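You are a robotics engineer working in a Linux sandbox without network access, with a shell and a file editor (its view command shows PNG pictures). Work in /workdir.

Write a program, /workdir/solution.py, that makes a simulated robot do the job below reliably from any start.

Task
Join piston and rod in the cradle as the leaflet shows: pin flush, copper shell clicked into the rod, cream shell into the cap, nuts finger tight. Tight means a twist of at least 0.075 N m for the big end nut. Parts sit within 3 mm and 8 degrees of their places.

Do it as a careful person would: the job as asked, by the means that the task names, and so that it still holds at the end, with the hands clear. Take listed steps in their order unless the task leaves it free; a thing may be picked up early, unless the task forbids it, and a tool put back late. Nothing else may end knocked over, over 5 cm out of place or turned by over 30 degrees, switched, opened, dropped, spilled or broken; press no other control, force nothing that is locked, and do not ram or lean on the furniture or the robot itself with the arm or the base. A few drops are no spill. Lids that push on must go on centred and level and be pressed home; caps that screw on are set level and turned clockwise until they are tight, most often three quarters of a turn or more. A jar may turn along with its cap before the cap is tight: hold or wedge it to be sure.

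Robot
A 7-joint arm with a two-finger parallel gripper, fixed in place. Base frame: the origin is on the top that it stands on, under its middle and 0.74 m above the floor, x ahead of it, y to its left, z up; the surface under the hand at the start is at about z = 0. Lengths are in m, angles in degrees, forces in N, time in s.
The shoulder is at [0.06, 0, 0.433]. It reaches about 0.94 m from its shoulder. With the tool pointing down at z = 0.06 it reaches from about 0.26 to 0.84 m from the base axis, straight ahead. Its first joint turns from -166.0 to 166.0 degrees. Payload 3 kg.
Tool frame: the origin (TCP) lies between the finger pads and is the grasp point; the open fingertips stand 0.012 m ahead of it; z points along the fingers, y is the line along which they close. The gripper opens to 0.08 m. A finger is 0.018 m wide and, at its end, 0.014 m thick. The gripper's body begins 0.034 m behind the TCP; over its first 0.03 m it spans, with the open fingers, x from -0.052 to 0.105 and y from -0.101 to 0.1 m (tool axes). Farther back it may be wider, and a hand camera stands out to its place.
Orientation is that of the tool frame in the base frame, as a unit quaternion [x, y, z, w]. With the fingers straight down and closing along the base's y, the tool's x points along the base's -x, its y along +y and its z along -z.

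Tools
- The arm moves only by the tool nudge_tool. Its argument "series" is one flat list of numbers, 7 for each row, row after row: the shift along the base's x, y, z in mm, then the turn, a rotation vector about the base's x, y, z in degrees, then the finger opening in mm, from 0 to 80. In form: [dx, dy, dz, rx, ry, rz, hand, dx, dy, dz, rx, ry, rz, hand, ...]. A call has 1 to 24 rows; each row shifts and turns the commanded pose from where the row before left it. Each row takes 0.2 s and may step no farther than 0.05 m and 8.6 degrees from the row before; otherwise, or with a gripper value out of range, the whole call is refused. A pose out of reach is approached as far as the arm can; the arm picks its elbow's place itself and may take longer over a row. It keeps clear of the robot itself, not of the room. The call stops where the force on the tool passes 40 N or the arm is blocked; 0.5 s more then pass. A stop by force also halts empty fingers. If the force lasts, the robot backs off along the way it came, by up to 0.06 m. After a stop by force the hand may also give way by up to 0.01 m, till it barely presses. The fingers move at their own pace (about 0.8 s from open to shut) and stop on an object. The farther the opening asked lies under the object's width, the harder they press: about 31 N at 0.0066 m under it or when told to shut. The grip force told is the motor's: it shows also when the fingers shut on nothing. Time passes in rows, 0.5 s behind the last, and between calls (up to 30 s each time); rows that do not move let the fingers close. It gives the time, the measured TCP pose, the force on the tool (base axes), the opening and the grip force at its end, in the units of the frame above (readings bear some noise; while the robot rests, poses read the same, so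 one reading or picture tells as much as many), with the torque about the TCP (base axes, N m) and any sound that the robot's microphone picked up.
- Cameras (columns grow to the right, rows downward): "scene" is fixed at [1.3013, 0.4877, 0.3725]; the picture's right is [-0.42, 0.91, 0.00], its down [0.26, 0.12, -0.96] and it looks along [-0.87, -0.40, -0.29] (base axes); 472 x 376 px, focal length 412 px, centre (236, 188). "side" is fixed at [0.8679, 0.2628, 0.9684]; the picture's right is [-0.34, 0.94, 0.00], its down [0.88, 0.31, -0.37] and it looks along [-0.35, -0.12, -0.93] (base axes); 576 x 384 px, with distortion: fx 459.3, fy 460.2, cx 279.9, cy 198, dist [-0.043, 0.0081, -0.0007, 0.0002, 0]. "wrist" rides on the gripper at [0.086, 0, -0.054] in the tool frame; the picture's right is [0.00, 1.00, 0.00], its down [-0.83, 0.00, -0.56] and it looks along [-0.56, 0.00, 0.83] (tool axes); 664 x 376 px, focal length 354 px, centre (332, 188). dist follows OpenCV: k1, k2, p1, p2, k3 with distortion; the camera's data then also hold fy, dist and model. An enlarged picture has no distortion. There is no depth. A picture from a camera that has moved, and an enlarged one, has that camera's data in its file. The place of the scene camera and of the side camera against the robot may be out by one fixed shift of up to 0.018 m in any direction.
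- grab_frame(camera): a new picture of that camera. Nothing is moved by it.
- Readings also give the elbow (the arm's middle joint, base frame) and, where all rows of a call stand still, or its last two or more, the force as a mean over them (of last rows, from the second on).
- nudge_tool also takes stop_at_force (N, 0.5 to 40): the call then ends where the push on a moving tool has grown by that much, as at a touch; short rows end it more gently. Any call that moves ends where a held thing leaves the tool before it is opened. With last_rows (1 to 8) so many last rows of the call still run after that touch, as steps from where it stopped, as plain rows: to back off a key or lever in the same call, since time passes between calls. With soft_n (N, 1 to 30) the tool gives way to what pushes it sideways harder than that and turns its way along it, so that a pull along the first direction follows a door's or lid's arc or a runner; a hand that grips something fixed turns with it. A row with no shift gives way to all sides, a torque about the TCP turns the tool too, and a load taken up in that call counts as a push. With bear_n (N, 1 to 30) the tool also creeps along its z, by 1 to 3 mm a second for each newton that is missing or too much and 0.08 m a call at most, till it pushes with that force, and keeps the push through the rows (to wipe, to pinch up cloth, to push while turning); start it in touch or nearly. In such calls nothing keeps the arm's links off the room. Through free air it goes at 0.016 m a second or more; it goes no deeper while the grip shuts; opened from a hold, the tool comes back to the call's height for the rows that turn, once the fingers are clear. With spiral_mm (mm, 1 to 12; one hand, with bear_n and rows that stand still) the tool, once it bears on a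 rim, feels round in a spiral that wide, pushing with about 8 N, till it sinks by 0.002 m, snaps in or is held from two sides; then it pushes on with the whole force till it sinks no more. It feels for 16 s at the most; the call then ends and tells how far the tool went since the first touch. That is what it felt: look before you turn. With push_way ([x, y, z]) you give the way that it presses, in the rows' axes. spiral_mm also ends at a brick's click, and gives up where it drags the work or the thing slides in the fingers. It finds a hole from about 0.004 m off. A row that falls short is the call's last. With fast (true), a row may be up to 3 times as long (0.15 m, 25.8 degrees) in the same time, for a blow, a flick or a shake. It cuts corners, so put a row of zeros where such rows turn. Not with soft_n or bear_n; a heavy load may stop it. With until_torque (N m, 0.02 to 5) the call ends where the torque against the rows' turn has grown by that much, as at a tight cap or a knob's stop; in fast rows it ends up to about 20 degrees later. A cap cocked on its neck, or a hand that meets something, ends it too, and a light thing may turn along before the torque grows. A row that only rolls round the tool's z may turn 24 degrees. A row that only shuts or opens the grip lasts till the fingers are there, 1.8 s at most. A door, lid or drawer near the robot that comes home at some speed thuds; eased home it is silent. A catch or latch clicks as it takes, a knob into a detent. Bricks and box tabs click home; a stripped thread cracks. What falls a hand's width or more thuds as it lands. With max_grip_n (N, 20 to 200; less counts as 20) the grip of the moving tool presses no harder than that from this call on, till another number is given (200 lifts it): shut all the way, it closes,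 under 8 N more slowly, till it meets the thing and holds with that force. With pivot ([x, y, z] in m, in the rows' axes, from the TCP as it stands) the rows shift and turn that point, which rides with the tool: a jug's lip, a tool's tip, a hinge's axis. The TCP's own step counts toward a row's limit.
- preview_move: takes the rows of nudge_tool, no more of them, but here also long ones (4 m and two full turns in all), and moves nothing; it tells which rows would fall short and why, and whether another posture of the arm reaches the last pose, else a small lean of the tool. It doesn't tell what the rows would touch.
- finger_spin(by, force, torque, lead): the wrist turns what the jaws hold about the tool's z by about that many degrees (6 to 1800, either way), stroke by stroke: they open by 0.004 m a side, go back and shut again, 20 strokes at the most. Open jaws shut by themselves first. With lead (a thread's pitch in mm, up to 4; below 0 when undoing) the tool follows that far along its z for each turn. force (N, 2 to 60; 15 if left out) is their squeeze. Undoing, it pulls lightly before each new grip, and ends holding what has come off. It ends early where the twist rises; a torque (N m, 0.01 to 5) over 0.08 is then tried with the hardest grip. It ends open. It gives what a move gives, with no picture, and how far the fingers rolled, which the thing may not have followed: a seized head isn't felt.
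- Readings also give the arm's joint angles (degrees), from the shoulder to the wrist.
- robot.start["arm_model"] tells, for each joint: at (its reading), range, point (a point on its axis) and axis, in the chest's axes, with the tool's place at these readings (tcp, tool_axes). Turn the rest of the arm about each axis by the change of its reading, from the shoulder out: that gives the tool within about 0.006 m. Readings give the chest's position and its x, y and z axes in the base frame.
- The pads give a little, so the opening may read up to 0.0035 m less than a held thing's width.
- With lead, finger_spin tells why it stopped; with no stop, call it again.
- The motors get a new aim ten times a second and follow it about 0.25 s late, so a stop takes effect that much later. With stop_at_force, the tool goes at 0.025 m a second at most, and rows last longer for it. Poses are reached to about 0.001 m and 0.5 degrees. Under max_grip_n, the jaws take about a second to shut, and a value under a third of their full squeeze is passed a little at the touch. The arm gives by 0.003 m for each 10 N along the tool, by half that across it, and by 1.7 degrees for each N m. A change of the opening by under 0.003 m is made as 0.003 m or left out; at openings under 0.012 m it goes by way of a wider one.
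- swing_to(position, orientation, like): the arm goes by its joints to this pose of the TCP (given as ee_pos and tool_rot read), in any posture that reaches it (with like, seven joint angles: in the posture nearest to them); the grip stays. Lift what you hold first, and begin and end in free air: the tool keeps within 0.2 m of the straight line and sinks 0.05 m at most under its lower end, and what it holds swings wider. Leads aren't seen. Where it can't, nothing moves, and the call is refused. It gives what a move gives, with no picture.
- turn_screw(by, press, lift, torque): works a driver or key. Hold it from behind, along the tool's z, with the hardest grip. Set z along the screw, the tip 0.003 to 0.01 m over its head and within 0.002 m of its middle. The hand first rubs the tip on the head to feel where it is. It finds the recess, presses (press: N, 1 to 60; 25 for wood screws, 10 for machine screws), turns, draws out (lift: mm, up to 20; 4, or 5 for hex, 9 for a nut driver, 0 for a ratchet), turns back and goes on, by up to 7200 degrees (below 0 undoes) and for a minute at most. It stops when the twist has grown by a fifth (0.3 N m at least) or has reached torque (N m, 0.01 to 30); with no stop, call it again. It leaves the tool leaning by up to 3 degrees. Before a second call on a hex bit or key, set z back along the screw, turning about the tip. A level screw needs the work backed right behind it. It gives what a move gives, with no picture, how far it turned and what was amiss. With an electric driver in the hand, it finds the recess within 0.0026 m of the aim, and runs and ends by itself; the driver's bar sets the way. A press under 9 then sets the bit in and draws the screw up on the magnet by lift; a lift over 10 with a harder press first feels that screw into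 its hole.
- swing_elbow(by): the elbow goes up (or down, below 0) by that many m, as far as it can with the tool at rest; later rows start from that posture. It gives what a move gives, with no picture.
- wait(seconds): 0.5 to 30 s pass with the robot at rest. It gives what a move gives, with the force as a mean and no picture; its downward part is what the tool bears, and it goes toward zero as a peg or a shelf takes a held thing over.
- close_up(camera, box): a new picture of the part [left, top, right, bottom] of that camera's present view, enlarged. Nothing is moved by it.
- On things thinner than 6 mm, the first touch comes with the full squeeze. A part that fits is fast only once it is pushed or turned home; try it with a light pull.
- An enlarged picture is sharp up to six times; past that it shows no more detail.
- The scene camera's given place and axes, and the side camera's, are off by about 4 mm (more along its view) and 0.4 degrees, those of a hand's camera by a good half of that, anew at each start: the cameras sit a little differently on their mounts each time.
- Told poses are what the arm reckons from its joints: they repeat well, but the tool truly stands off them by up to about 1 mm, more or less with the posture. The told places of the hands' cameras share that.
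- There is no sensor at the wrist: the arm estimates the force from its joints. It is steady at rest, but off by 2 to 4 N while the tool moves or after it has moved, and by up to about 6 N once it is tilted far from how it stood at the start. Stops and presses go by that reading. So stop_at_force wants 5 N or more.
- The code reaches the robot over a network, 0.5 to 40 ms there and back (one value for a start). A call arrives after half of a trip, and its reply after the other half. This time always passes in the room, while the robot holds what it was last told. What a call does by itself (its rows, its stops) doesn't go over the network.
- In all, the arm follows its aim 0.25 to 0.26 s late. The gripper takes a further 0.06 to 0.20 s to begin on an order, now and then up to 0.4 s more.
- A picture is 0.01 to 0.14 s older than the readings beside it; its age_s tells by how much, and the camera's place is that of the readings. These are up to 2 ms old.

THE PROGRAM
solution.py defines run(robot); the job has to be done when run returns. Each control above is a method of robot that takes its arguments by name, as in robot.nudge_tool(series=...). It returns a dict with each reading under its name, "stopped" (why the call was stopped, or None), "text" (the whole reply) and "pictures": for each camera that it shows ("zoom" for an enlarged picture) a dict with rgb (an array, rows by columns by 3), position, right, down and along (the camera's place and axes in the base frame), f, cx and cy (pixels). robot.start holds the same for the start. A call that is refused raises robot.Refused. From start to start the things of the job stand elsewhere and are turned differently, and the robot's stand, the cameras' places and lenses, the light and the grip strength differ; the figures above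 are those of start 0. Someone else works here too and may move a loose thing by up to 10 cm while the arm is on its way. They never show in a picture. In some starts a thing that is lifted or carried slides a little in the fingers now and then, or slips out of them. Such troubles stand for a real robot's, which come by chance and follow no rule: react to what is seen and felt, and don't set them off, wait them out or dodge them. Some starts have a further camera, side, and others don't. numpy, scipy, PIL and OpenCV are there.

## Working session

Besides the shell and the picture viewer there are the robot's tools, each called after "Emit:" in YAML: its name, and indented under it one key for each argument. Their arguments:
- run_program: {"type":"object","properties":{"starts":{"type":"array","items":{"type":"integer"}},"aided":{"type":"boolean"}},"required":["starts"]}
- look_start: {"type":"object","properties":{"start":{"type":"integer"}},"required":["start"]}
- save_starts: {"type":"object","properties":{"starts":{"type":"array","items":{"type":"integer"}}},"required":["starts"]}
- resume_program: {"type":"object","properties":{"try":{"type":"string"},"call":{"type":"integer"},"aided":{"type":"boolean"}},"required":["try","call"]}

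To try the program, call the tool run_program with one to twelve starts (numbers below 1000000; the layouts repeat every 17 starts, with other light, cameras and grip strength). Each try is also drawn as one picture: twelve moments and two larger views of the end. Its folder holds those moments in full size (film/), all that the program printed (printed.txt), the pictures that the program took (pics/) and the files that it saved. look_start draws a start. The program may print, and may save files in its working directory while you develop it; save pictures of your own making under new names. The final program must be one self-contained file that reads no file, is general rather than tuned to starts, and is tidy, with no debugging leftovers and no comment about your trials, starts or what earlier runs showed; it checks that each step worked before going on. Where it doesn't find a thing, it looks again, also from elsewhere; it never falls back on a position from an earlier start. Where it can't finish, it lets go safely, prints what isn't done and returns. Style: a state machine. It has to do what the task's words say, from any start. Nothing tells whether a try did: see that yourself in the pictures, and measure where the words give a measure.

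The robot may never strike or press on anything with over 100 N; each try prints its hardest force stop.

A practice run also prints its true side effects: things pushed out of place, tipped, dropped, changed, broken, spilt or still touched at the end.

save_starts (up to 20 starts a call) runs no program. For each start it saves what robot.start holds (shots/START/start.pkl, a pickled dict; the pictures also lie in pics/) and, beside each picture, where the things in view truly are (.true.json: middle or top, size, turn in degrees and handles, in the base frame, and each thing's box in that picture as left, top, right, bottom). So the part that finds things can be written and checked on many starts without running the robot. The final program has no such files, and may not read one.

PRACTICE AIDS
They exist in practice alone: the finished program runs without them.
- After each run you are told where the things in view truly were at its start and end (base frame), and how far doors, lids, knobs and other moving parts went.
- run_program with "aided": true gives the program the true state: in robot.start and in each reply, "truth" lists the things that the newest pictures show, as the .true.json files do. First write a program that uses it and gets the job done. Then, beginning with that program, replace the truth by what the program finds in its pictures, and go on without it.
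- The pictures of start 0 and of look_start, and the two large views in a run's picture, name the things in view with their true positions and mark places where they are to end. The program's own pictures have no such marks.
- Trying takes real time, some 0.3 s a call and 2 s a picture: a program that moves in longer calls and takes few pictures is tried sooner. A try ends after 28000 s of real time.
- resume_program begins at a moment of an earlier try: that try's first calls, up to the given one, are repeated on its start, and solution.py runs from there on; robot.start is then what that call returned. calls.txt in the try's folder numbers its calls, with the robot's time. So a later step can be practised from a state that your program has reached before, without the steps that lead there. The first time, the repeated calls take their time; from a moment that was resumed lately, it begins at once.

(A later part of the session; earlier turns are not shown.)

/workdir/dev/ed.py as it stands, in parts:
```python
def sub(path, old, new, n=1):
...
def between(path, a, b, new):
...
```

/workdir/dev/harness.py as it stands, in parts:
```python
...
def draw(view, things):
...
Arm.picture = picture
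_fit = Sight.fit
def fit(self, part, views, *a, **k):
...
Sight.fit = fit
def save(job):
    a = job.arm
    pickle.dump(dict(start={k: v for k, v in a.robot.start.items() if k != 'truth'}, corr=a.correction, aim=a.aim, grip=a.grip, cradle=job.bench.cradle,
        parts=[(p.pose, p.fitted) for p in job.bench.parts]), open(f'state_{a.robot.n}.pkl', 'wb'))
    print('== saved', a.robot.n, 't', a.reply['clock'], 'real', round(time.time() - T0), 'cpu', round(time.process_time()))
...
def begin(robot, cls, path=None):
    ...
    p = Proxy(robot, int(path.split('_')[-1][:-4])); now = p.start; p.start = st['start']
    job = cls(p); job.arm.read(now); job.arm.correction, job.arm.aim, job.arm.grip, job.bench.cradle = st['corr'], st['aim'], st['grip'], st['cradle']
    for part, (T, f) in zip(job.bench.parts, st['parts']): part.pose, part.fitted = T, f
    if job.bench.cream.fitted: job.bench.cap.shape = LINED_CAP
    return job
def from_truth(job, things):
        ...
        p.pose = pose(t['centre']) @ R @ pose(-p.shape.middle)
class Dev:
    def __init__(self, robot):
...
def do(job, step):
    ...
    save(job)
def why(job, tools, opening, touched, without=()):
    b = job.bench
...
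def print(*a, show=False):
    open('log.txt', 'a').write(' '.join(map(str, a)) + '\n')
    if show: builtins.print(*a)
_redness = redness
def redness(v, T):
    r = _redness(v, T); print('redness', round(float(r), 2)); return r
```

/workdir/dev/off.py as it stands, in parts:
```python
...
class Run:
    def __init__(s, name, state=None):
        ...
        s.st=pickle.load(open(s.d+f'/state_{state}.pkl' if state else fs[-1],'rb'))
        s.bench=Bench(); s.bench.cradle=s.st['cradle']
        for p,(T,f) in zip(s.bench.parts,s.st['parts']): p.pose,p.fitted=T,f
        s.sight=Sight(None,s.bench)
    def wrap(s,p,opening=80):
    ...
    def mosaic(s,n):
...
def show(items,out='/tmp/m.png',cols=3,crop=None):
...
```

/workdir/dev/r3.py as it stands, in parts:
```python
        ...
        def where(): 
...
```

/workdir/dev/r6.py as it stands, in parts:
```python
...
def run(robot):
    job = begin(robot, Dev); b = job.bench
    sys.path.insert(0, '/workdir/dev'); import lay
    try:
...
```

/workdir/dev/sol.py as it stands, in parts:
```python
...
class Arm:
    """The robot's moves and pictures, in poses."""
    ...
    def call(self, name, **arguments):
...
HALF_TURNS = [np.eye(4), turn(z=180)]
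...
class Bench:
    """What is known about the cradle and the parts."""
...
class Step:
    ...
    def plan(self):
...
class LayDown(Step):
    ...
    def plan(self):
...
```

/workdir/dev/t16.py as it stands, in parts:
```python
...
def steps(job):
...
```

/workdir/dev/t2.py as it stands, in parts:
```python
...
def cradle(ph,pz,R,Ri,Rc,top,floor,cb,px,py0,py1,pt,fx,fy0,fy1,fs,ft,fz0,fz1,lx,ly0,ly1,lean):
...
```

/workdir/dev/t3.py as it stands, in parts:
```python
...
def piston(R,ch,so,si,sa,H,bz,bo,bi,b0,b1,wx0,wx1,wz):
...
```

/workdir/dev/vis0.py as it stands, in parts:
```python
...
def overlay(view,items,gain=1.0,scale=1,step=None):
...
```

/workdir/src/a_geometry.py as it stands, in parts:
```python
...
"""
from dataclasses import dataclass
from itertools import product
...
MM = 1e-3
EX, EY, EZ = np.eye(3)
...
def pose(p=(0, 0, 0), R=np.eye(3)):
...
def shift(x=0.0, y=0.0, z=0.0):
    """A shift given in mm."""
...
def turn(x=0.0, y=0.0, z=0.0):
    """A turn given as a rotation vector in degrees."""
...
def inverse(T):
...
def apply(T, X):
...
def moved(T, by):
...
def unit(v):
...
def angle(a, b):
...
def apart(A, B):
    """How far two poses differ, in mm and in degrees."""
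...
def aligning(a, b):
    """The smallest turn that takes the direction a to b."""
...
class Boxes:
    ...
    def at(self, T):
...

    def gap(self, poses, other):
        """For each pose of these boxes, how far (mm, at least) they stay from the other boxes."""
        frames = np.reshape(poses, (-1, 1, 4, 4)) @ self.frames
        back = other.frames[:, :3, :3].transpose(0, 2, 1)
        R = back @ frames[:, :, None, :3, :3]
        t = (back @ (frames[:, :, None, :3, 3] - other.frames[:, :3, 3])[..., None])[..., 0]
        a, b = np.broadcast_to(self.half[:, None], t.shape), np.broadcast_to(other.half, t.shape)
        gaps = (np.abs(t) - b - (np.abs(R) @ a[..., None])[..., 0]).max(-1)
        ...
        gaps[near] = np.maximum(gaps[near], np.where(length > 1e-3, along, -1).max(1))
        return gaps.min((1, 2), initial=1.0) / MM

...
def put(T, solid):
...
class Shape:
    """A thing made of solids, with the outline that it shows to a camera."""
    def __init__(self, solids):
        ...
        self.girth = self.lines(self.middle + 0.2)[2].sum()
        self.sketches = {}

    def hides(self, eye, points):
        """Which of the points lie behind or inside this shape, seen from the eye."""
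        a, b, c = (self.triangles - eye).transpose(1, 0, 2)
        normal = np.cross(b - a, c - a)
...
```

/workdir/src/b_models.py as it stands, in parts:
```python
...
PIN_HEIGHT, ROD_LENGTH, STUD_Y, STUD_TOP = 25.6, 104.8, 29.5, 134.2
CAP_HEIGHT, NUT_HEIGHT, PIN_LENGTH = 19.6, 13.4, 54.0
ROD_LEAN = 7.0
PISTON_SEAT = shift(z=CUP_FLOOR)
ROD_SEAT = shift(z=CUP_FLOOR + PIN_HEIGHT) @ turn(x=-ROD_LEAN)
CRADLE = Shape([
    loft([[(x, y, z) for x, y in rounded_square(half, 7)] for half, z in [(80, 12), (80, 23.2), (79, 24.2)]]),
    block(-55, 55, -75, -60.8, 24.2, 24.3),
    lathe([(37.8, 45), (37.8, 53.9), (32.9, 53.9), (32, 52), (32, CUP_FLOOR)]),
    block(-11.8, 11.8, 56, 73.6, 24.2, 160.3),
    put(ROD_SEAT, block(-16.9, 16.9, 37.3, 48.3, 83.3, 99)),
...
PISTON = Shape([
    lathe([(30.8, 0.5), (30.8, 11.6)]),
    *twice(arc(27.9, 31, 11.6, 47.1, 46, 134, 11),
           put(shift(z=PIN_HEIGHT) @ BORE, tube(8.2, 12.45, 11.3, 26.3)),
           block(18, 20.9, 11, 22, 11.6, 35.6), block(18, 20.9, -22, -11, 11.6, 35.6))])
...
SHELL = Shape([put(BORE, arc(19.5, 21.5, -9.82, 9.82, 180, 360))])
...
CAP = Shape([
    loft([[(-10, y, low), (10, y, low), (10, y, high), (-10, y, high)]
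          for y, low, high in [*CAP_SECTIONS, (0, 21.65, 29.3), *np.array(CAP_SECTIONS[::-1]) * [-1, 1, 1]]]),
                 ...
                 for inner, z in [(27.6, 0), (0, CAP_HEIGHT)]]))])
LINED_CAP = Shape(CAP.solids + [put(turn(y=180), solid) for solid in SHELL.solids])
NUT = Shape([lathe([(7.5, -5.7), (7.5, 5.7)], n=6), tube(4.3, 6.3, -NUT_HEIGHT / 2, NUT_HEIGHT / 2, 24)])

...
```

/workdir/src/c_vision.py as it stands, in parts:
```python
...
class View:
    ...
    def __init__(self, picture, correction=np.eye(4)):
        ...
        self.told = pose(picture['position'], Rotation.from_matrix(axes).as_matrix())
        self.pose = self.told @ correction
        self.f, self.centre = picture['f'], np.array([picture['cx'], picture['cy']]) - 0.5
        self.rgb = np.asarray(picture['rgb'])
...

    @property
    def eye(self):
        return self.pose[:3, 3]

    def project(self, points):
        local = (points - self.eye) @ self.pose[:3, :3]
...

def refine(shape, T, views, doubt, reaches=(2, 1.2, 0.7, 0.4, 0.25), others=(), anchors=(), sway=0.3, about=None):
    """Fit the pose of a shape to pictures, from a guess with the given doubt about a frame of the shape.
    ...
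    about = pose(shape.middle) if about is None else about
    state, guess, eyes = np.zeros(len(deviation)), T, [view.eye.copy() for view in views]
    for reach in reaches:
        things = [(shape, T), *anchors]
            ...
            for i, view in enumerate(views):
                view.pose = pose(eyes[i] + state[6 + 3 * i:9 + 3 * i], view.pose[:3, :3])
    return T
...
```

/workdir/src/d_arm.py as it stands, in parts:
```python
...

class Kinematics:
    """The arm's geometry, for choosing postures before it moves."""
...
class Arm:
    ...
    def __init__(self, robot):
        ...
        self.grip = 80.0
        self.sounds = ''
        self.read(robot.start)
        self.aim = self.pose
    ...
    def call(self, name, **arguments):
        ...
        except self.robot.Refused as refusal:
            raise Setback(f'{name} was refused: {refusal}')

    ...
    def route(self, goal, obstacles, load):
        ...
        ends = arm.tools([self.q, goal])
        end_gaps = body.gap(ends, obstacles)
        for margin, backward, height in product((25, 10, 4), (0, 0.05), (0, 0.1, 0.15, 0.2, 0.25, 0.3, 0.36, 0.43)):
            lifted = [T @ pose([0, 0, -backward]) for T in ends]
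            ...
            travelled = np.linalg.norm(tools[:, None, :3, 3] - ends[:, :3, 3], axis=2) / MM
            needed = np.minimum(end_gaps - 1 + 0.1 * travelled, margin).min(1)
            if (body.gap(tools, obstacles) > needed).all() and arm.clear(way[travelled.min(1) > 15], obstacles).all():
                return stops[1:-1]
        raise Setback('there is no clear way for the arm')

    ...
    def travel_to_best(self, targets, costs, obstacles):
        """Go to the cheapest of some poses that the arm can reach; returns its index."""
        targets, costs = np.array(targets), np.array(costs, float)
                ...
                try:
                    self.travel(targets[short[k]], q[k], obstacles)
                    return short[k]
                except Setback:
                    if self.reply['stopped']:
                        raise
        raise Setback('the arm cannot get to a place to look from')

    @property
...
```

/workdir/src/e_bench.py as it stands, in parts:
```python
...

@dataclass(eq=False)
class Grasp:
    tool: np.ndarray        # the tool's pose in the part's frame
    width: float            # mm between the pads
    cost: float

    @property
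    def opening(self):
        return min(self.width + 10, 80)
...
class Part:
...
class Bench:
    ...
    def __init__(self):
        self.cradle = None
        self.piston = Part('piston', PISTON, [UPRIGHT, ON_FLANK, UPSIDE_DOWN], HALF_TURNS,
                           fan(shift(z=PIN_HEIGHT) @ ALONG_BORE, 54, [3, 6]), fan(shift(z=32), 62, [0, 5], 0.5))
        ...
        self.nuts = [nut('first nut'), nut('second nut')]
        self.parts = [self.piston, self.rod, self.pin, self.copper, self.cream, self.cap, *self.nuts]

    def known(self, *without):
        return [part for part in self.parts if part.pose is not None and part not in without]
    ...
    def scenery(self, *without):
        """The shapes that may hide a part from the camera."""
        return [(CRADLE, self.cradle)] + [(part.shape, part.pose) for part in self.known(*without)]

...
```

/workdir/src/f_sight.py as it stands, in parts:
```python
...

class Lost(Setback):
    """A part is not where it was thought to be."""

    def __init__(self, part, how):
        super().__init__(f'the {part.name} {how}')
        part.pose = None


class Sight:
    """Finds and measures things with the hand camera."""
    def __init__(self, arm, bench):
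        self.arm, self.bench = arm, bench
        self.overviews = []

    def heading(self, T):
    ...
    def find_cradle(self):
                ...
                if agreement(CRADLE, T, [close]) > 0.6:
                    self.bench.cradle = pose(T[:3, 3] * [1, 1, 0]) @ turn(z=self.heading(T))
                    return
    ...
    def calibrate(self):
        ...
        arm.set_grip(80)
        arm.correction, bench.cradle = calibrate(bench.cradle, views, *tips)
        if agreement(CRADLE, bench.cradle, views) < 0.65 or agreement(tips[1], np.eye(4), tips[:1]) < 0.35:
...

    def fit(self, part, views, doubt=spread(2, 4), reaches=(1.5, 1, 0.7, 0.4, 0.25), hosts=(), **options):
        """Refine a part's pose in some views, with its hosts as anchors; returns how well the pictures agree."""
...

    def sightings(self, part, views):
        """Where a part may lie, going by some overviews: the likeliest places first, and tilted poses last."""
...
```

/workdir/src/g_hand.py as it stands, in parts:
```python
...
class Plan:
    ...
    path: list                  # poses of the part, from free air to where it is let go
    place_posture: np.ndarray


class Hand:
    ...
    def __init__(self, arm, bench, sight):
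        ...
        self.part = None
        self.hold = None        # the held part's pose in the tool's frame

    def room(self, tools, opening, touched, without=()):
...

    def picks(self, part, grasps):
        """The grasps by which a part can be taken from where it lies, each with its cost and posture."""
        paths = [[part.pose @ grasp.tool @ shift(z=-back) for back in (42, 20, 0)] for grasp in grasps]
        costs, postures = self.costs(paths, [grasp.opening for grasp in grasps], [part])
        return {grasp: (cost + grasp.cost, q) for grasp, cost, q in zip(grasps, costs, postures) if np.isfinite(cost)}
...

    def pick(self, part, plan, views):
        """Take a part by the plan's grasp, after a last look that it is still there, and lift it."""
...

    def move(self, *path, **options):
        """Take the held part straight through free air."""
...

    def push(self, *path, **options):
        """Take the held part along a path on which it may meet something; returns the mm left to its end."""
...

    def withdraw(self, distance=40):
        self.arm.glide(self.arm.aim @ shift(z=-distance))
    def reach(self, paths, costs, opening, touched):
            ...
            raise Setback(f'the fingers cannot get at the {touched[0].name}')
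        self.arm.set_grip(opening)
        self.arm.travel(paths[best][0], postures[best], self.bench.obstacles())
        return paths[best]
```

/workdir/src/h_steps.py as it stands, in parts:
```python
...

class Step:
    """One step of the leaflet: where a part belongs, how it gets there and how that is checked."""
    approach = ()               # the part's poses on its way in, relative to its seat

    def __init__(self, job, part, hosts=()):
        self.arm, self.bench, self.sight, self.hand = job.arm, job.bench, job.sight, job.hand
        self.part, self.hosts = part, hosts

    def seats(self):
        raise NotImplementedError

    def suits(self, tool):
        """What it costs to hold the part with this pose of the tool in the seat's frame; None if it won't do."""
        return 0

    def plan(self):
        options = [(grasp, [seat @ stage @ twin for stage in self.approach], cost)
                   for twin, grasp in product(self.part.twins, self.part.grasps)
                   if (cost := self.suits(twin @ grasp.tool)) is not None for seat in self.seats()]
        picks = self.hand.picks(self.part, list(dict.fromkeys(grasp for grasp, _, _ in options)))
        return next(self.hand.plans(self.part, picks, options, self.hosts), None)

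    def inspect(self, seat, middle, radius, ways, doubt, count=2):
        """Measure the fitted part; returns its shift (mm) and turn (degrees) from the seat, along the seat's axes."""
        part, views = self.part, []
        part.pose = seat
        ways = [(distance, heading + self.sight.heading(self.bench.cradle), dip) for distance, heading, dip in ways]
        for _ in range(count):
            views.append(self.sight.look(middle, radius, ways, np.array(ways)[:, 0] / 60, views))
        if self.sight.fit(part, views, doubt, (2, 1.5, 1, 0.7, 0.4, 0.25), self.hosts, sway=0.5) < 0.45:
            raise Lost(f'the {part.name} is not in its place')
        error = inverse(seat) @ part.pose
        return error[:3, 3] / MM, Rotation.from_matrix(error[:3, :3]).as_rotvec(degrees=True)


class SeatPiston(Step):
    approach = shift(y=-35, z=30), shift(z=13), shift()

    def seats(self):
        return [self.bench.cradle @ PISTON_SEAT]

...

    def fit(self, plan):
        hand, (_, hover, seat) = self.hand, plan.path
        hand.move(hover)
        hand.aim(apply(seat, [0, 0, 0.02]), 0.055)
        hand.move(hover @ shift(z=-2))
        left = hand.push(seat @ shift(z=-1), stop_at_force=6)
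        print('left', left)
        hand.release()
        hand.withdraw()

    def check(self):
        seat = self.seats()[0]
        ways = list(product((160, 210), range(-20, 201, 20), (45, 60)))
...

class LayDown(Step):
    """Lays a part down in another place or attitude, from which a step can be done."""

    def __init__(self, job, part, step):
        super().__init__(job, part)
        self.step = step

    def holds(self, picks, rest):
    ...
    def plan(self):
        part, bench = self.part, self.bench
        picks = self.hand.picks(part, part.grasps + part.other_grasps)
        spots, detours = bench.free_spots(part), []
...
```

```bash
cd /workdir; cat > /tmp/e.py <<'E'
import sys; sys.path.insert(0,'/workdir/dev')
from ed import *
G='/workdir/src/a_geometry.py'
sub(G,'''    def gap(self, poses, other):
        """For each pose of these boxes, how far (mm, at least) they stay from the other boxes."""
''','''    def gap(self, poses, other):
        """For each pose of these boxes, how far (mm, at least) they stay from all the other boxes."""
        return self.gaps(poses, other).min(1, initial=1000)

    def gaps(self, poses, other):
        """For each pose of these boxes, how far they stay from each of the other boxes."""
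''')
sub(G,"return gaps.min((1, 2), initial=1.0) / MM","return gaps.min(1, initial=1.0) / MM")
sub(G,"        self.sketches = {}\n","""        self.sketches = {}

    def joined(self, other, T):
        return Shape(self.solids + [put(T, solid) for solid in other.solids])
""")
M='/workdir/src/b_models.py'
sub(M,"LINED_CAP = Shape(CAP.solids + [put(turn(y=180), solid) for solid in SHELL.solids])\n","")
sub(M,"CAP_HEIGHT, NUT_HEIGHT, PIN_LENGTH = 19.6, 13.4, 54.0","CAP_HEIGHT, CAP_BACK, NUT_HEIGHT, PITCH, PIN_LENGTH = 19.6, 29.3, 13.4, 1.25, 54.0")
V='/workdir/src/c_vision.py'
sub(V,"        self.pose = self.told @ correction\n","        self.pose = self.nominal = self.told @ correction\n")
sub(V,'''    state, guess, eyes = np.zeros(len(deviation)), T, [view.eye.copy() for view in views]
''','''    state, guess = np.zeros(len(deviation)), T
    for view in views:
        view.pose = view.nominal
''')
sub(V,"view.pose = pose(eyes[i] + state[6 + 3 * i:9 + 3 * i], view.pose[:3, :3])","view.pose = moved(view.nominal, state[6 + 3 * i:9 + 3 * i])")
sub(V,"reaches=(2, 1.2, 0.7, 0.4, 0.25), others=(), anchors=(), sway=0.3","reaches, others=(), anchors=(), sway=0.4")
A='/workdir/src/d_arm.py'
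sub(A,"        end_gaps = body.gap(ends, obstacles)\n","        end_gaps = body.gaps(ends, obstacles)\n        slopes = np.where(end_gaps < -5, 0.6, 0.1)\n")
sub(A,'''            needed = np.minimum(end_gaps - 1 + 0.1 * travelled, margin).min(1)
            if (body.gap(tools, obstacles) > needed).all() and''','''            needed = np.minimum(end_gaps - 1 + slopes * travelled[..., None], margin).min(1)
            if (body.gaps(tools, obstacles) > needed).all() and''')
sub(A,"        self.sounds = ''\n        self.go(target, step=2","        self.sounds = ''\n        self.go(target, step=2")
sub(A,'''class Kinematics:''','''class Lost(Setback):
    """A part is not where it was thought to be."""

    def __init__(self, part, how):
        super().__init__(f'the {part.name} {how}')
        self.part = part


class Kinematics:''')
B='/workdir/src/e_bench.py'
sub(B,"        self.cradle = None\n","        self.fixture = Part('cradle', CRADLE, [], [], [], [])\n")
sub(B,"    def known(self","    @property\n    def cradle(self):\n        return self.fixture.pose\n\n    def known(self")
sub(B,"        return [(CRADLE, self.cradle)] + [(part.shape, part.pose) for part in self.known(*without)]","        return [(part.shape, part.pose) for part in [self.fixture, *self.known()] if part not in without]")
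sub(B,"        self.parts = [self.piston, self.rod, self.pin, self.copper, self.cream, self.cap, *self.nuts]","        self.parts = [self.piston, self.rod, self.cap, self.pin, self.copper, self.cream, *self.nuts]   # large first")
S='/workdir/src/f_sight.py'
between(S,"class Lost(","class Sight","")
sub(S,"        self.overviews = []\n","")
sub(S,"self.bench.cradle = pose(T","self.bench.fixture.pose = pose(T")
sub(S,"arm.correction, bench.cradle = calibrate","arm.correction, bench.fixture.pose = calibrate")
between(S,"    def fit(self","    def sightings",'''    def fit(self, part, views, guess, doubt, reach=1.5, hosts=(), **options):
        """Refine a guess at a part's pose, with its hosts as anchors; returns the evidence, agreement and pose."""
        others, anchors = self.bench.scenery(part, *hosts), [(host.shape, host.pose) for host in hosts]
        reaches = [r for r in (2, 1.5, 1, 0.7, 0.4, 0.25) if r <= reach]
        T = refine(part.shape, guess, views, doubt, reaches, others, anchors, **options)
        return Fit(evidence(part.shape, T, views, others + anchors), agreement(part.shape, T, views, others + anchors), T)

    def track(self, part, views, strays, radius, doubt, **options):
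        """Fit a part where it should be or, if the pictures clearly say so, in one of the stray poses."""
        fits = [self.fit(part, views, match(part.shape, strays, view, radius, 0.5, level=False)[0], doubt, 1, **options)
                for view in views]
        stray = max(fits, key=lambda fit: fit.evidence)
        expected = self.fit(part, views, part.pose, doubt, **options)
        return stray if stray.evidence > expected.evidence + 0.15 * abs(expected.evidence) + 5 else expected

    def measure(self, part):
        """Measure a loose part from two sides; returns the views."""
        shape, others, fits = part.shape, self.bench.scenery(part), []
        views = [self.look_at(part)]
        guesses = np.concatenate([part.pose @ wobbles(shape), self.bench.lying(part, part.middle, anyhow=True)])
        for T in self.candidates(part, views[0], guesses, 15, 4):
            if agreement(shape, T, [views[0]], others) > 0.5 or evidence(shape, T, [views[0]], others) > 60:
                if len(views) == 1:
                    part.pose = T
                    views.append(self.look_at(part, views))
                ray = unit(apply(T, shape.middle) - views[0].eye) * MM
                for guess in match(shape, [moved(T, ray * k) for k in np.arange(-20, 20, 0.5)], views[1], 1, 0.45)[:3:2]:
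                    fits.append(self.fit(part, views, guess, spread(2, 4), 1))
        best = max(fits, key=lambda fit: fit.evidence, default=None)
        if not best or best.agreement < 0.55 or best.evidence < 100:
            raise Lost(part, 'is not where it seemed to be')
        part.pose = best.pose
        if shape is SHELL and (max(redness(view, part.pose) for view in views) > 0.5) != (part is self.bench.copper):
            raise Lost(part, 'was taken for the other shell')
        part.pose = self.bench.settled(part)
        return views

''')
sub(S,"class Sight:","""@dataclass
class Fit:
    evidence: float
    agreement: float
    pose: np.ndarray


class Sight:""")
open(S,'a').write('''
    def survey(self):
        """Look the bench over, from ever other places, until no part is missing."""
        bench = self.bench
        for first, y, heading, dip in [(-260, -40, 0, 90), (-200, -20, 0, 90), (-320, 20, 90, 65), (-260, -90, 30, 70)]:
            views = []
            for x in range(first, 431, 125):
                with suppress(Unreachable):
                    views.append(self.overview(x, y, heading, dip))
            if all(self.search(part, views) for part in bench.missing()):
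                return
        raise Setback(f'the {bench.missing()[0].name} is nowhere to be seen')
''')
sub(A,'''class Lost(''','''class Unreachable(Setback):
    """The arm has no clear way to a pose, and has not moved."""


class Lost(''')
sub(A,"raise Setback('there is no clear way for the arm')","raise Unreachable('there is no clear way for the arm')")
sub(A,'''                try:
                    self.travel(targets[short[k]], q[k], obstacles)
                    return short[k]
                except Setback:
                    if self.reply['stopped']:
                        raise
        raise Setback(''','''                with suppress(Unreachable):
                    return self.travel(targets[short[k]], q[k], obstacles)
        raise Unreachable(''')
sub(A,"that the arm can reach; returns its index.","that the arm can reach.")
sub(A,"raise Setback(f'{name} was refused","raise Unreachable(f'{name} was refused")
sub(A,"The arm has no clear way to a pose, and has not moved.","The arm has no clear way to a pose.")
sub(G,"from dataclasses","from contextlib import suppress\nfrom dataclasses")

H='/workdir/src/g_hand.py'
sub(H,"    place_posture: np.ndarray\n","    place_posture: np.ndarray\n    outcome: np.ndarray = None  # where a part that is only laid down will come to rest\n")
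sub(H,"        self.hold = None        # the held part's pose in the tool's frame\n","""        self.plan = None
        self.hold = None        # the held part's pose in the tool's frame
        self.origin = None      # where the held part was taken from
""")
sub(H,'''    def picks(self, part, grasps):''','''    def picks(self, part, grasps, hosts=()):''')
sub(H,"[grasp.opening for grasp in grasps], [part])","[grasp.opening for grasp in grasps], [part, *hosts])")
between(H,"    def pick(self","    def move(",'''    def pick(self, part, plan):
        """Take a part by the plan's grasp, after a last look that it is still there, and lift it."""
        arm, grasp = self.arm, plan.grasp
        arm.travel(part.pose @ grasp.tool @ self.STANDOFF, plan.pick_posture, self.bench.obstacles())
        arm.set_grip(grasp.opening)
        view = arm.picture(part.middle, part.shape.radius + 0.01)
        seen = self.sight.track(part, [view], [part.pose], 3, spread(0.3, 0.5), reach=1, sway=0.7)
        if seen.agreement < 0.45:
            raise Lost(part, 'has been moved')
        offset = arm.pose[:3, 3] - (view.pose @ inverse(arm.mount))[:3, 3] + apply(seen.pose, part.shape.middle) - part.middle
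        self.origin = moved(part.pose, offset)
        tool = self.origin @ grasp.tool
        arm.glide(tool @ shift(z=-28))
        if not arm.go(tool, step=2.5, stop_at_force=7) and apart(arm.pose, tool)[0] > 2:
            arm.glide(tool @ self.STANDOFF)
            raise Setback(f'the fingers met something on their way to the {part.name}')
        arm.set_grip(0)
        if not -5 < arm.opening - grasp.width < 2.5:
            arm.set_grip(grasp.opening)
            self.withdraw()
            raise Setback(f'the fingers did not get the {part.name}')
        self.part, self.plan, self.hold = part, plan, inverse(arm.pose) @ self.origin
        self.hold[1, 3] = inverse(grasp.tool)[1, 3]
        self.feel()
        self.move(moved(part.pose, EZ * 0.012), moved(part.pose, EZ * 0.03 - tool[:3, 2] * 0.012))

    def feel(self):
        """Make sure that the fingers still hold the part, and keep track of where it is."""
        part = self.part
        if self.arm.opening < self.plan.grasp.width - 5:
            self.part = None
            raise Lost(part, 'has slipped out of the fingers')
        part.pose = self.arm.pose @ self.hold

''')
between(H,"    def push(self","    def withdraw",'''    def push(self, *path, force=6):
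        """Take the held part along a path on which it may meet something; returns the mm left to its end."""
        self.arm.go(*[T @ inverse(self.hold) for T in path], step=2.5, stop_at_force=force)
        self.feel()
        return apart(self.part.pose, path[-1])[0]

    def carry(self, place, posture):
        """Take the held part to a place in free air."""
        part = self.part
        try:
            self.arm.travel(place @ inverse(self.hold), posture, self.bench.obstacles(part), part.shape.boxes.at(self.hold))
        finally:
            self.feel()

    def aim(self, hosts=(), ahead=0.0):
        """Measure how the part sits in the fingers, in one picture with the things that it is to meet."""
        arm, part = self.arm, self.part
        self.feel()
        view = arm.picture(part.middle, part.shape.radius + 0.008 + ahead)
        grip, ray = inverse(self.hold), unit(part.middle - view.eye) * MM
        strays = [moved(arm.pose @ turn(y=a) @ self.hold, ray * k) for a in range(-21, 22, 3) for k in range(-6, 7, 3)]
        seen = self.sight.track(part, [view], strays, 10, spread([1.5, 0.4, 1.5], [0.5, 3, 0.5]), hosts=hosts, about=grip)
        if seen.agreement < 0.4:
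            raise Setback(f'the {part.name} has shifted in the fingers')
        sway = view.pose[:3, 3] - view.nominal[:3, 3]
        self.hold = inverse(arm.pose) @ seen.pose
        self.feel()

    def set_down(self, place):
        """Lower the held part onto the bench and let it go."""
        self.push(moved(place, -EZ * 0.3 * MM), force=5)
        self.release(10)
        self.withdraw()

    def put_back(self):
        self.carry(moved(self.origin, EZ * 0.03), self.plan.pick_posture)
        self.set_down(self.origin)

    def release(self, gap=8):
        self.arm.set_grip(self.plan.grasp.width + gap)
        self.part = None

''')
sub(H,"        sway = view.pose[:3, 3] - view.nominal[:3, 3]\n","")
sub(H,"        self.arm.set_grip(opening)\n        self.arm.travel(paths[best][0], postures[best], self.bench.obstacles())\n","        self.arm.travel(paths[best][0], postures[best], self.bench.obstacles())\n        self.arm.set_grip(opening)\n")
E
python3 /tmp/e.py; grep -n "def track" -A8 src/f_sight.py | head -12
```

```text
114:    def track(self, part, views, strays, radius, doubt, **options):
115-        """Fit a part where it should be or, if the pictures clearly say so, in one of the stray poses."""
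116-        fits = [self.fit(part, views, match(part.shape, strays, view, radius, 0.5, level=False)[0], doubt, 1, **options)
117-                for view in views]
118-        stray = max(fits, key=lambda fit: fit.evidence)
119-        expected = self.fit(part, views, part.pose, doubt, **options)
120-        return stray if stray.evidence > expected.evidence + 0.15 * abs(expected.evidence) + 5 else expected
121-
122-    def measure(self, part):
```

```bash
cd /workdir; cat > /tmp/e.py <<'E'
import sys; sys.path.insert(0,'/workdir/dev')
from ed import *
S='/workdir/src/f_sight.py'
sub(S,"def track(self, part, views, strays, radius, doubt, **options):","def track(self, part, views, strays, radius, doubt, reach=1.5, **options):")
sub(S,"part.pose, doubt, **options)\n        return stray","part.pose, doubt, reach, **options)\n        return stray")
H='/workdir/src/g_hand.py'
sub(H,"spread(0.3, 0.5), reach=1, sway=0.7)","spread(0.7, 0.7), reach=1, sway=0)")
sub(H,'''        offset = arm.pose[:3, 3] - (view.pose @ inverse(arm.mount))[:3, 3] + apply(seen.pose, part.shape.middle) - part.middle
        self.origin = moved(part.pose, offset)
''','''        drift = (arm.pose - view.pose @ inverse(arm.mount))[:3, 3]
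        self.origin = moved(part.pose, apply(seen.pose, part.shape.middle) - part.middle + drift)
''')
T='/workdir/src/h_steps.py'
between(T,'class Step:','class LayDown','''class Step:
    """One step of the leaflet: where a part belongs, how it gets there and how that is checked."""
    approach = ()               # the part's poses on its way in, relative to its seat
    TRIES = [(0, 0), (0, 0), (0.8, 0), (-0.8, 0), (0, 0.8), (0, -0.8)]     # mm beside the aim

    def __init__(self, job, part, hosts=()):
        self.arm, self.bench, self.sight, self.hand = job.arm, job.bench, job.sight, job.hand
        self.part, self.hosts = part, hosts

    def seats(self):
        """The poses in which the part is fitted."""
        raise NotImplementedError

    def suits(self, tool):
        """What it costs to hold the part with this pose of the tool in the seat's frame; None if it won't do."""
        return 0

    def plan(self):
        options = [(grasp, [seat @ stage @ twin for stage in self.approach], cost)
                   for twin, grasp in product(self.part.twins, self.part.grasps)
                   if (cost := self.suits(twin @ grasp.tool)) is not None for seat in self.seats()]
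        picks = self.hand.picks(self.part, list(dict.fromkeys(grasp for grasp, _, _ in options)), self.near_hosts())
        return next(self.hand.plans(self.part, picks, options, self.hosts), None)

    def near_hosts(self):
        """The hosts, if the part already lies on them."""
        return self.hosts if any(apart(self.part.pose, seat)[0] < 35 for seat in self.seats()) else ()

    def prepare(self):
        """Measure what this step needs; returns the step that can be done now, with its plan."""
        self.sight.measure(self.part)
        plan = self.plan()
        return (self, plan) if plan else LayDown(self, self.part).prepare()

    def enter(self, hover, goal, slack, ahead=0.012):
        """Take the held part from where it hovers into a fit, aiming anew for as long as it does not go in."""
        hand, way = self.hand, unit((goal - hover)[:3, 3])
        for aside in self.TRIES:
            hand.move(hover)
            hand.aim(self.hosts, ahead)
            if hand.room(goal @ inverse(hand.hold), hand.plan.grasp.opening, self.hosts, [self.part])[0] <= -3:
                raise Setback(f'the {self.part.name} sits too crooked in the fingers')
            offset = aligning(EZ, way)[:3, :2] @ aside * MM
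            hand.move(moved(hover, offset + way * 1.5 * MM))
            left = hand.push(moved(goal, offset))
            print('enter', self.part.name, aside, round(left, 2))
            if left < slack:
                return
        hand.move(hover)
        raise Setback(f'the {self.part.name} does not go in')

    def inspect(self, ways, doubt, strays):
        """Measure the part in its seat from two of the ways; returns its shift (mm) and turn (degrees) from there."""
        part, seat, views = self.part, self.seats()[0], []
        part.pose = seat
        ways = np.array(list(product(*ways))) + [0, self.sight.heading(self.bench.cradle), 0]
        for _ in range(2):
            views.append(self.sight.look(part.middle, part.shape.radius + 0.012, ways, ways[:, 0] / 60, views))
        seen = self.sight.track(part, views, seat @ np.array(strays), 4, doubt, hosts=self.hosts)
        if seen.agreement < 0.45:
            raise Lost(part, 'is not in its place')
        part.pose = seen.pose
        error = inverse(seat) @ part.pose
        print('inspect', part.name, error[:3, 3] / MM, Rotation.from_matrix(error[:3, :3]).as_rotvec(degrees=True))
        return error[:3, 3] / MM, Rotation.from_matrix(error[:3, :3]).as_rotvec(degrees=True)

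    def require(self, condition, fault):
        if not condition:
            raise Setback(f'the {self.part.name} {fault}')

    def finish(self):
        self.part.fitted = True

    def join(self, host):
        """Count the part as a piece of its host from now on."""
        host.shape = host.shape.joined(self.part.shape, inverse(host.pose) @ self.seats()[0])
        self.part.pose, self.part.fitted = None, True


class SeatPiston(Step):
    approach = shift(y=-35, z=30), shift(z=13), shift()

    def seats(self):
        return [self.bench.cradle @ PISTON_SEAT]

    def suits(self, tool):
        return abs(tilt_of(tool) + 24) / 20 if tool[1, 2] > 0.1 and tilt_of(tool) > -50 else None

    def fit(self, plan):
        _, hover, seat = plan.path
        self.enter(hover, seat @ shift(z=-0.7), 3)
        self.hand.release()
        self.hand.withdraw()

    def check(self):
        off, turned = self.inspect([(160, 210), range(-20, 201, 20), (45, 60)], spread(1.5, [2, 2, 4]),
                                   [shift(z=z) @ T for z in (0, 4) for T in wobbles(PISTON)])
        self.require(np.linalg.norm(off) < 2.2 and np.linalg.norm(turned) < 4, 'does not sit squarely in the cup')


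class StandRod(Step):
    approach = (turn(x=ROD_LEAN) @ shift(y=-12, z=50) @ turn(x=3), turn(x=ROD_LEAN) @ shift(z=29) @ turn(x=3),
                turn(x=ROD_LEAN + 3), shift())

    def seats(self):
        return [pose(apply(self.bench.piston.pose, EZ * PIN_HEIGHT * MM), (self.bench.cradle @ ROD_SEAT)[:3, :3])]

    def suits(self, tool):
        return abs(abs(tilt_of(tool)) - 72) / 15 + 2 * (tilt_of(tool) < 0) if 55 < abs(tilt_of(tool)) < 95 else None

    def fit(self, plan):
        _, hover, upright, seat = plan.path
        self.enter(hover, upright, 2.5)
        axis = self.seats()[0][:3, 0]
        left = self.hand.push(*[pose(seat[:3, 3]) @ turn(*axis * a) @ pose(R=seat[:3, :3]) for a in (8, 6, 4, 2, 0.7)], force=8)
        print('lean', left, apart(self.part.pose, seat))
        if apart(self.part.pose, seat)[1] > 4:
            self.hand.move(upright, hover)
            raise Setback('the rod does not go into the fork')
        self.hand.release()
        self.hand.withdraw()

    def check(self):
        off, turned = self.inspect([(210, 260), [*range(-40, 61, 20), *range(120, 221, 20)], (20, 35)], spread(1.5, 2),
                                   [turn(x, y, z) for x, y, z in product(range(-6, 7, 2), repeat=3)])
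        self.require(np.linalg.norm(off) < 2.8 and np.linalg.norm(turned) < 5, 'does not stand as it should')


class InsertPin(Step):
    approach = shift(x=-75, z=15), shift(x=-58), shift(x=-27)

    def seats(self):
        return [self.bench.piston.pose @ shift(z=PIN_HEIGHT) @ twin for twin in HALF_TURNS]

    def suits(self, tool):
        if tool[0, 3] < 0 < tool[0, 2] and -34 < tilt_of(tool) < -14:
            return abs(tilt_of(tool) + 20) / 10 + 4 * abs(tool[2, 1])

    def fit(self, plan):
        _, hover, inside = plan.path
        self.enter(hover, inside, 3, 0)
        self.hand.release()
        self.hand.withdraw()
        self.push_home()

    def push_home(self):
        """Push with shut fingertips until they meet the piston's boss, which leaves the pin flush with it."""
        arm, paths, costs = self.arm, [], []
        seat = max(self.seats(), key=lambda seat: seat[:3, 0] @ (seat - self.part.pose)[:3, 3])
        along, proud = seat[:3, 0], apart(seat, self.part.pose)[0]
        for tilt, roll in product(range(36, 81, 4), (0, 180)):
            tool = turn(y=180 - tilt) @ turn(z=roll)
            tips = apply(tool, fingertips(0).corners)
            nose = tips[tips[:, 0].argmax()] * [1, 0, 1]
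            paths.append([seat @ shift(x=-PIN_LENGTH / 2 - back) @ pose(-nose) @ tool for back in (50, 0)])
            costs.append(abs(tilt - 64) / 20)
        start, home = self.hand.reach(paths, costs, 0, [self.part, *self.hosts])
        arm.glide(moved(home, -along * (proud + 5) * MM))
        arm.go(moved(home, along * 1 * MM), step=2.5, stop_at_force=6)
        print('pin left', (home - arm.pose)[:3, 3] @ along / MM)
        arm.glide(start)
        arm.set_grip(60)

    def check(self):
        for pushes_left in (2, 1, 0):
            off, _ = self.inspect([(140, 190), (30, 45, 135, 150), (20, 35)], spread([3, 0.1, 0.1], 0.1),
                                  [shift(x=x) for x in range(-36, 37)])
            if abs(off[0]) < 1.8:
                return
            self.require(pushes_left, 'is not flush')
            self.push_home()


class ClickShell(Step):
    approach = shift(z=45), shift(z=26), shift(z=2.5)

    def __init__(self, job, part, host, seat):
        super().__init__(job, part, [host])
        self.host, self.seat = host, seat
        self.snapped = False

    def seats(self):
        seat = self.host.pose @ self.seat
        return [seat] if self.host.fitted or angle(seat[:3, 2], EZ) < 3 else []

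    def prepare(self):
        if not self.host.fitted:
            self.sight.measure(self.host)
        if self.seats():
            self.sight.measure(self.part)
            if plan := self.plan():
                return self, plan
        host_to_blame = not self.host.fitted and (not self.seats() or self.hand.picks(self.part, self.part.grasps))
        return LayDown(self, self.host if host_to_blame else self.part).prepare()

    def fit(self, plan):
        _, hover, above = plan.path
        self.arm.sounds = ''
        self.enter(hover, above, 2.5)
        self.hand.release(4)
        self.press(above @ shift(z=-2.5) @ plan.grasp.tool)

    def press(self, tool):
        """Press the shell home with the shut fingertips."""
        arm = self.arm
        arm.glide(tool @ shift(z=-14))
        arm.set_grip(0)
        if not arm.sounds:
            arm.press(tool @ shift(z=4), 36)
        self.snapped = bool(arm.sounds)
        arm.glide(tool @ shift(z=-45))
        arm.set_grip(60)

    def check(self):
        for presses_left in (2, 1, 0):
            off, turned = self.inspect([(140, 190), range(0, 360, 20), (40, 55)], spread(1.5, [5, 1, 1]),
                                       [shift(z=z) @ turn(x=a) for z in range(5) for a in range(-24, 25, 3)])
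            self.require(abs(off[0]) < 2.5 and np.abs(turned).max() < 7, 'lies askew')
            if off[2] < (0.9 if self.snapped else 0.5):
                return
            self.require(presses_left, 'does not click in')
            tools = [self.seats()[0] @ grasp.tool for grasp in self.part.grasps]
            self.arm.sounds = ''
            self.press(self.hand.reach([[T @ shift(z=-45), T] for T in tools], 0, 0, [self.part, self.host])[-1])

    def finish(self):
        self.join(self.host)


class FitCap(Step):
    approach = shift(z=62), shift(z=STUD_TOP - ROD_LENGTH + 4), shift()

    def seats(self):
        return [self.bench.rod.pose @ shift(z=ROD_LENGTH)]

    def suits(self, tool):
        tilt = tilt_of(tool)
        return abs(tilt - 64) / 15 + 3 * (tilt < 0) if 0 < tilt < 85 or -50 < tilt < -30 else None

    def fit(self, plan):
        _, hover, seat = plan.path
        self.enter(hover, seat @ shift(z=-0.5), 4)
        self.hand.release()
        self.hand.withdraw()

    def check(self):
        off, turned = self.inspect([(150, 200), [*range(-40, 41, 20), *range(140, 221, 20)], (20, 35)], spread(1.5, 2),
                                   [shift(z=z) @ turn(x=a) for z in range(0, 25, 2) for a in range(-9, 10, 3)])
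        self.require(np.linalg.norm(off) < 2 and np.linalg.norm(turned) < 4, 'does not sit down on the rod')

    def finish(self):
        self.join(self.bench.rod)


class RunNut(Step):
    approach = shift(z=45), shift(z=14), shift()
    START = 8.0                 # mm over its seat at which the nut meets the stud
    TIGHT = 0.15                # N m

    def __init__(self, job, part, side):
        super().__init__(job, part, [job.bench.rod])
        self.side = side
        self.tight = False

    def seats(self):
        return [self.bench.rod.pose @ shift(y=self.side * STUD_Y, z=ROD_LENGTH + CAP_HEIGHT + NUT_HEIGHT / 2)]

    def suits(self, tool):
        return 3 * abs(tool[1, 1]) if tool[2, 2] < -0.99 else None

    def spin(self, by):
        reply = self.arm.call('finger_spin', by=by, lead=PITCH, torque=self.TIGHT)
        self.arm.aim, self.arm.grip = self.arm.pose, self.arm.opening
        print('spin', by, (inverse(self.seats()[0]) @ self.arm.pose)[:3, 3] / MM, self.roll(), {k: v for k, v in reply.items() if k not in ('text', 'pictures', 'ee_pos', 'tool_rot', 'elbow', 'chest position', 'chest axes')})
        return reply

    def roll(self):
        x, y = (inverse(self.seats()[0]) @ self.arm.pose)[:2, 1]
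        return np.degrees(np.arctan2(y, x))

    def height(self):
        """How far the nut stands over its seat, seen from where the hand is."""
        part, seat = self.part, self.seats()[0]
        view = self.arm.picture(seat[:3, 3], 0.025)
        strays = [seat @ shift(z=z) @ turn(z=a) for z in range(11) for a in range(0, 60, 10)]
        seen = self.sight.track(part, [view], strays, 1, spread([0.4, 0.4, 2], [2, 2, 10]), hosts=self.hosts)
        part.pose = seen.pose
        print('nut at', (inverse(seat) @ part.pose)[:3, 3] / MM, seen.agreement)
        return (inverse(seat) @ part.pose)[2, 3] / MM

    def fit(self, plan):
        arm, (_, hover, seat) = self.arm, plan.path
        self.enter(hover, seat @ shift(z=self.START - 2), 3.5, 0.015)
        self.hand.part = None
        axis = seat @ inverse(self.hand.hold)
        self.spin(1440)
        height = self.height()
        seat = self.seats()[0]
        centre = (inverse(seat) @ axis)[:3, 3] / MM
        across = 180 * round(self.roll() / 180)
        start = (self.roll() + 25) % 60 - 25
        for k in range(24):
            arm.grip = 21
            arm.glide(seat @ shift(centre[0], centre[1], height + 12) @ turn(z=across + start - 90) @ turn(y=180))
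            reply = self.spin(start + 25)
            height, start = max(height - (start + 25) * PITCH / 360, 0), 35
            if k % 6 == 5 or reply['stopped']:
                self.height()
            if k == 0 or reply['stopped']:
                print(reply['text'])
            if reply['stopped']:
                break
        self.hand.withdraw()

    def check(self):
        off, _ = self.inspect([(140, 190), range(0, 360, 20), (20, 35)], spread([0.5, 0.5, 2], [2, 2, 15]),
                              [shift(z=z) @ turn(z=a) for z in range(11) for a in range(0, 60, 10)])
        self.require(off[2] < 0.9, 'is not down on the cap')

    def finish(self):
        self.join(self.bench.rod)


''')
sub(T,'''    def __init__(self, job, part, step):
        super().__init__(job, part)
        self.step = step
''','''    def __init__(self, step, part):
        super().__init__(step, part)
        self.step = step

    def prepare(self):
        plan = self.plan()
        self.require(plan, 'cannot be got at')
        return self, plan
''')
sub(T,"picks = self.hand.picks(part, part.grasps + part.other_grasps)","picks = self.hand.picks(part, part.grasps + part.other_grasps, self.step.near_hosts())")
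between(T,"    def fit(self, plan):\n        hand, low",None,'''    def fit(self, plan):
        low = plan.path[-1]
        self.hand.move(moved(low, EZ * 8 * MM))
        self.hand.set_down(low)
        self.part.pose = plan.outcome

    def check(self):
        self.sight.measure(self.part)

    def finish(self):
        """Laying a part down completes no step."""
''')
open('/workdir/src/i_job.py','w').write('''

# ------------------------------------------------------------------------------ state machine

class Job:
    """The states of the job; each does its work and returns the next one."""
    PATIENCE = 8                # rounds that one step of the leaflet may take

    def __init__(self, robot):
        self.arm, self.bench = Arm(robot), Bench()
        self.sight = Sight(self.arm, self.bench)
        self.hand = Hand(self.arm, self.bench, self.sight)
        bench = self.bench
        self.steps = [SeatPiston(self, bench.piston, [bench.fixture]),
                      StandRod(self, bench.rod, [bench.piston, bench.fixture]),
                      InsertPin(self, bench.pin, [bench.piston, bench.rod]),
                      ClickShell(self, bench.copper, bench.rod, shift(z=ROD_LENGTH)),
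                      ClickShell(self, bench.cream, bench.cap, turn(y=180)),
                      FitCap(self, bench.cap, [bench.rod]),
                      RunNut(self, bench.nuts[0], 1),
                      RunNut(self, bench.nuts[1], -1)]
        self.task = self.plan = None
        self.oriented = False
        self.rounds = Counter()

    def run(self):
        state = self.orient
        while state:
            try:
                state = state()
            except Setback as setback:
                print(f'Setback: {setback}.')
                if isinstance(setback, Lost):
                    setback.part.pose, setback.part.fitted = None, False
                state = self.recover

    def undone(self):
        return [step for step in self.steps if not step.part.fitted]

    def orient(self):
        self.sight.find_cradle()
        self.sight.calibrate()
        self.oriented = True
        return self.choose

    def choose(self):
        if not self.undone():
            return self.review
        step = self.undone()[0]
        self.rounds[step] += 1
        if self.rounds[step] > self.PATIENCE:
            return self.leave
        if self.bench.missing():
            self.sight.survey()
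        self.task, self.plan = step.prepare()
        return self.fetch

    def fetch(self):
        self.hand.pick(self.task.part, self.plan)
        self.hand.carry(self.plan.path[0], self.plan.place_posture)
        self.hand.aim()
        return self.fit

    def fit(self):
        self.task.fit(self.plan)
        return self.check

    def check(self):
        self.task.check()
        self.task.finish()
        return self.choose

    def review(self):
        """Make sure that the later steps have not undone the first ones."""
        for step in self.steps[:3]:
            step.check()
        return self.leave

    def recover(self):
        self.rounds['setbacks'] += 1
        if self.rounds['setbacks'] > 3 * self.PATIENCE:
            return self.leave
        if self.hand.part:
            self.hand.put_back()
        return self.choose if self.oriented else self.orient

    def leave(self):
        with suppress(Setback):
            if self.hand.part:
                self.hand.put_back()
        with suppress(Setback):
            self.sight.overview(0, -40)
        undone = ', '.join(step.part.name for step in self.undone())
        print(f'Not fitted: {undone}.' if undone else 'Piston and rod are joined.')


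def run(robot):
    Job(robot).run()
''')
sub('/workdir/src/a_geometry.py',"from contextlib","from collections import Counter\nfrom contextlib")
# harness
D='/workdir/dev/harness.py'
between(D,"_fit = Sight.fit","def save(job)",'''def overlay(self, part, views, T):
    for v in views:
        Image.fromarray(draw(v, [(part.shape, T)] + self.bench.scenery(part))).save(f'ov_{v.n:04d}.jpg', quality=90)
_track = Sight.track
def track(self, part, views, *a, **k):
    f = _track(self, part, views, *a, **k)
    d = inverse(part.pose) @ f.pose
    print(f'  track {part.name} {[v.n for v in views]} {f.agreement:.2f}/{f.evidence:.0f} moved', (apply(d, part.shape.middle) - part.shape.middle) / MM, Rotation.from_matrix(d[:3, :3]).as_rotvec(degrees=True), 'sway', (views[-1].pose - views[-1].nominal)[:3, 3] / MM)
    overlay(self, part, views, f.pose)
    return f
Sight.track = track
_measure = Sight.measure
def measure(self, part):
    before = part.middle
    try: views = _measure(self, part)
    except Setback as e:
        print('  measure failed', e, self.arm.robot.n, apply(inverse(self.bench.cradle), before) / MM); raise
    o = self.bench.scenery(part)
    print(f'  measure {part.name} {[v.n for v in views]} {agreement(part.shape, part.pose, views, o):.2f}/{evidence(part.shape, part.pose, views, o):.0f}', apply(inverse(self.bench.cradle), part.middle) / MM, 'up', part.pose[2, :3], 'moved', (part.middle - before) / MM)
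    overlay(self, part, views, part.pose)
    return views
Sight.measure = measure
''')
sub(D,"parts=[(p.pose, p.fitted) for p in job.bench.parts])","parts=[(p.pose, p.fitted) for p in job.bench.parts], solids=[p.shape.solids if len(p.shape.solids) != len(q.shape.solids) else None for p, q in zip(job.bench.parts, Bench().parts)])")
sub(D,"job.bench.cradle = st['corr']","job.bench.fixture.pose = st['corr']")
sub(D,"    if job.bench.cream.fitted: job.bench.cap.shape = LINED_CAP\n","    for part, s in zip(job.bench.parts, st['solids']):\n        if s: part.shape = Shape(s)\n    job.oriented = True\n")
between(D,"class Dev:","def why(",'''class Dev(Job):
    def choose(self):
        save(self)
        nxt = super().choose()
        if nxt == self.fetch:
            p = self.plan
            print('plan', type(self.task).__name__, self.task.part.name, f'cost {p.cost:.1f} w{p.grasp.width} tilt {tilt_of(self.task.part.pose @ p.grasp.tool):.0f} > {tilt_of(p.path[-1] @ p.grasp.tool):.0f}', np.degrees(p.pick_posture).round(), np.degrees(p.place_posture).round())
        return nxt
    def recover(self):
        if self.rounds['setbacks'] >= MAX_SETBACKS: return self.leave
        return super().recover()
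MAX_SETBACKS = 8
def run(robot):
    try: begin(robot, Dev).run()
    except Exception: print(traceback.format_exc(), show=True)
''')
sub(D,"    if show: builtins.print(*a)","    if show or str(a[0]).startswith(('Setback', 'Not fitted', 'Piston and')): builtins.print(*a)")
sub(D,"    r = _redness(v, T); print('redness', round(float(r), 2)); return r","    r = _redness(v, T); print('  redness', round(float(r), 2)); return r")
O='/workdir/dev/off.py'
sub(O,"s.bench.cradle=s.st","s.bench.fixture.pose=s.st")
sub(O,"        s.sight=","        for p,x in zip(s.bench.parts,s.st.get('solids',[])):\n            if x: p.shape=Shape(x)\n        s.sight=")
E
python3 /tmp/e.py; sed -i "/print(part.name, anyhow/d" src/f_sight.py; ./build.sh dev/harness.py; python3 -c "import solution"
```

```text
(no output)
```

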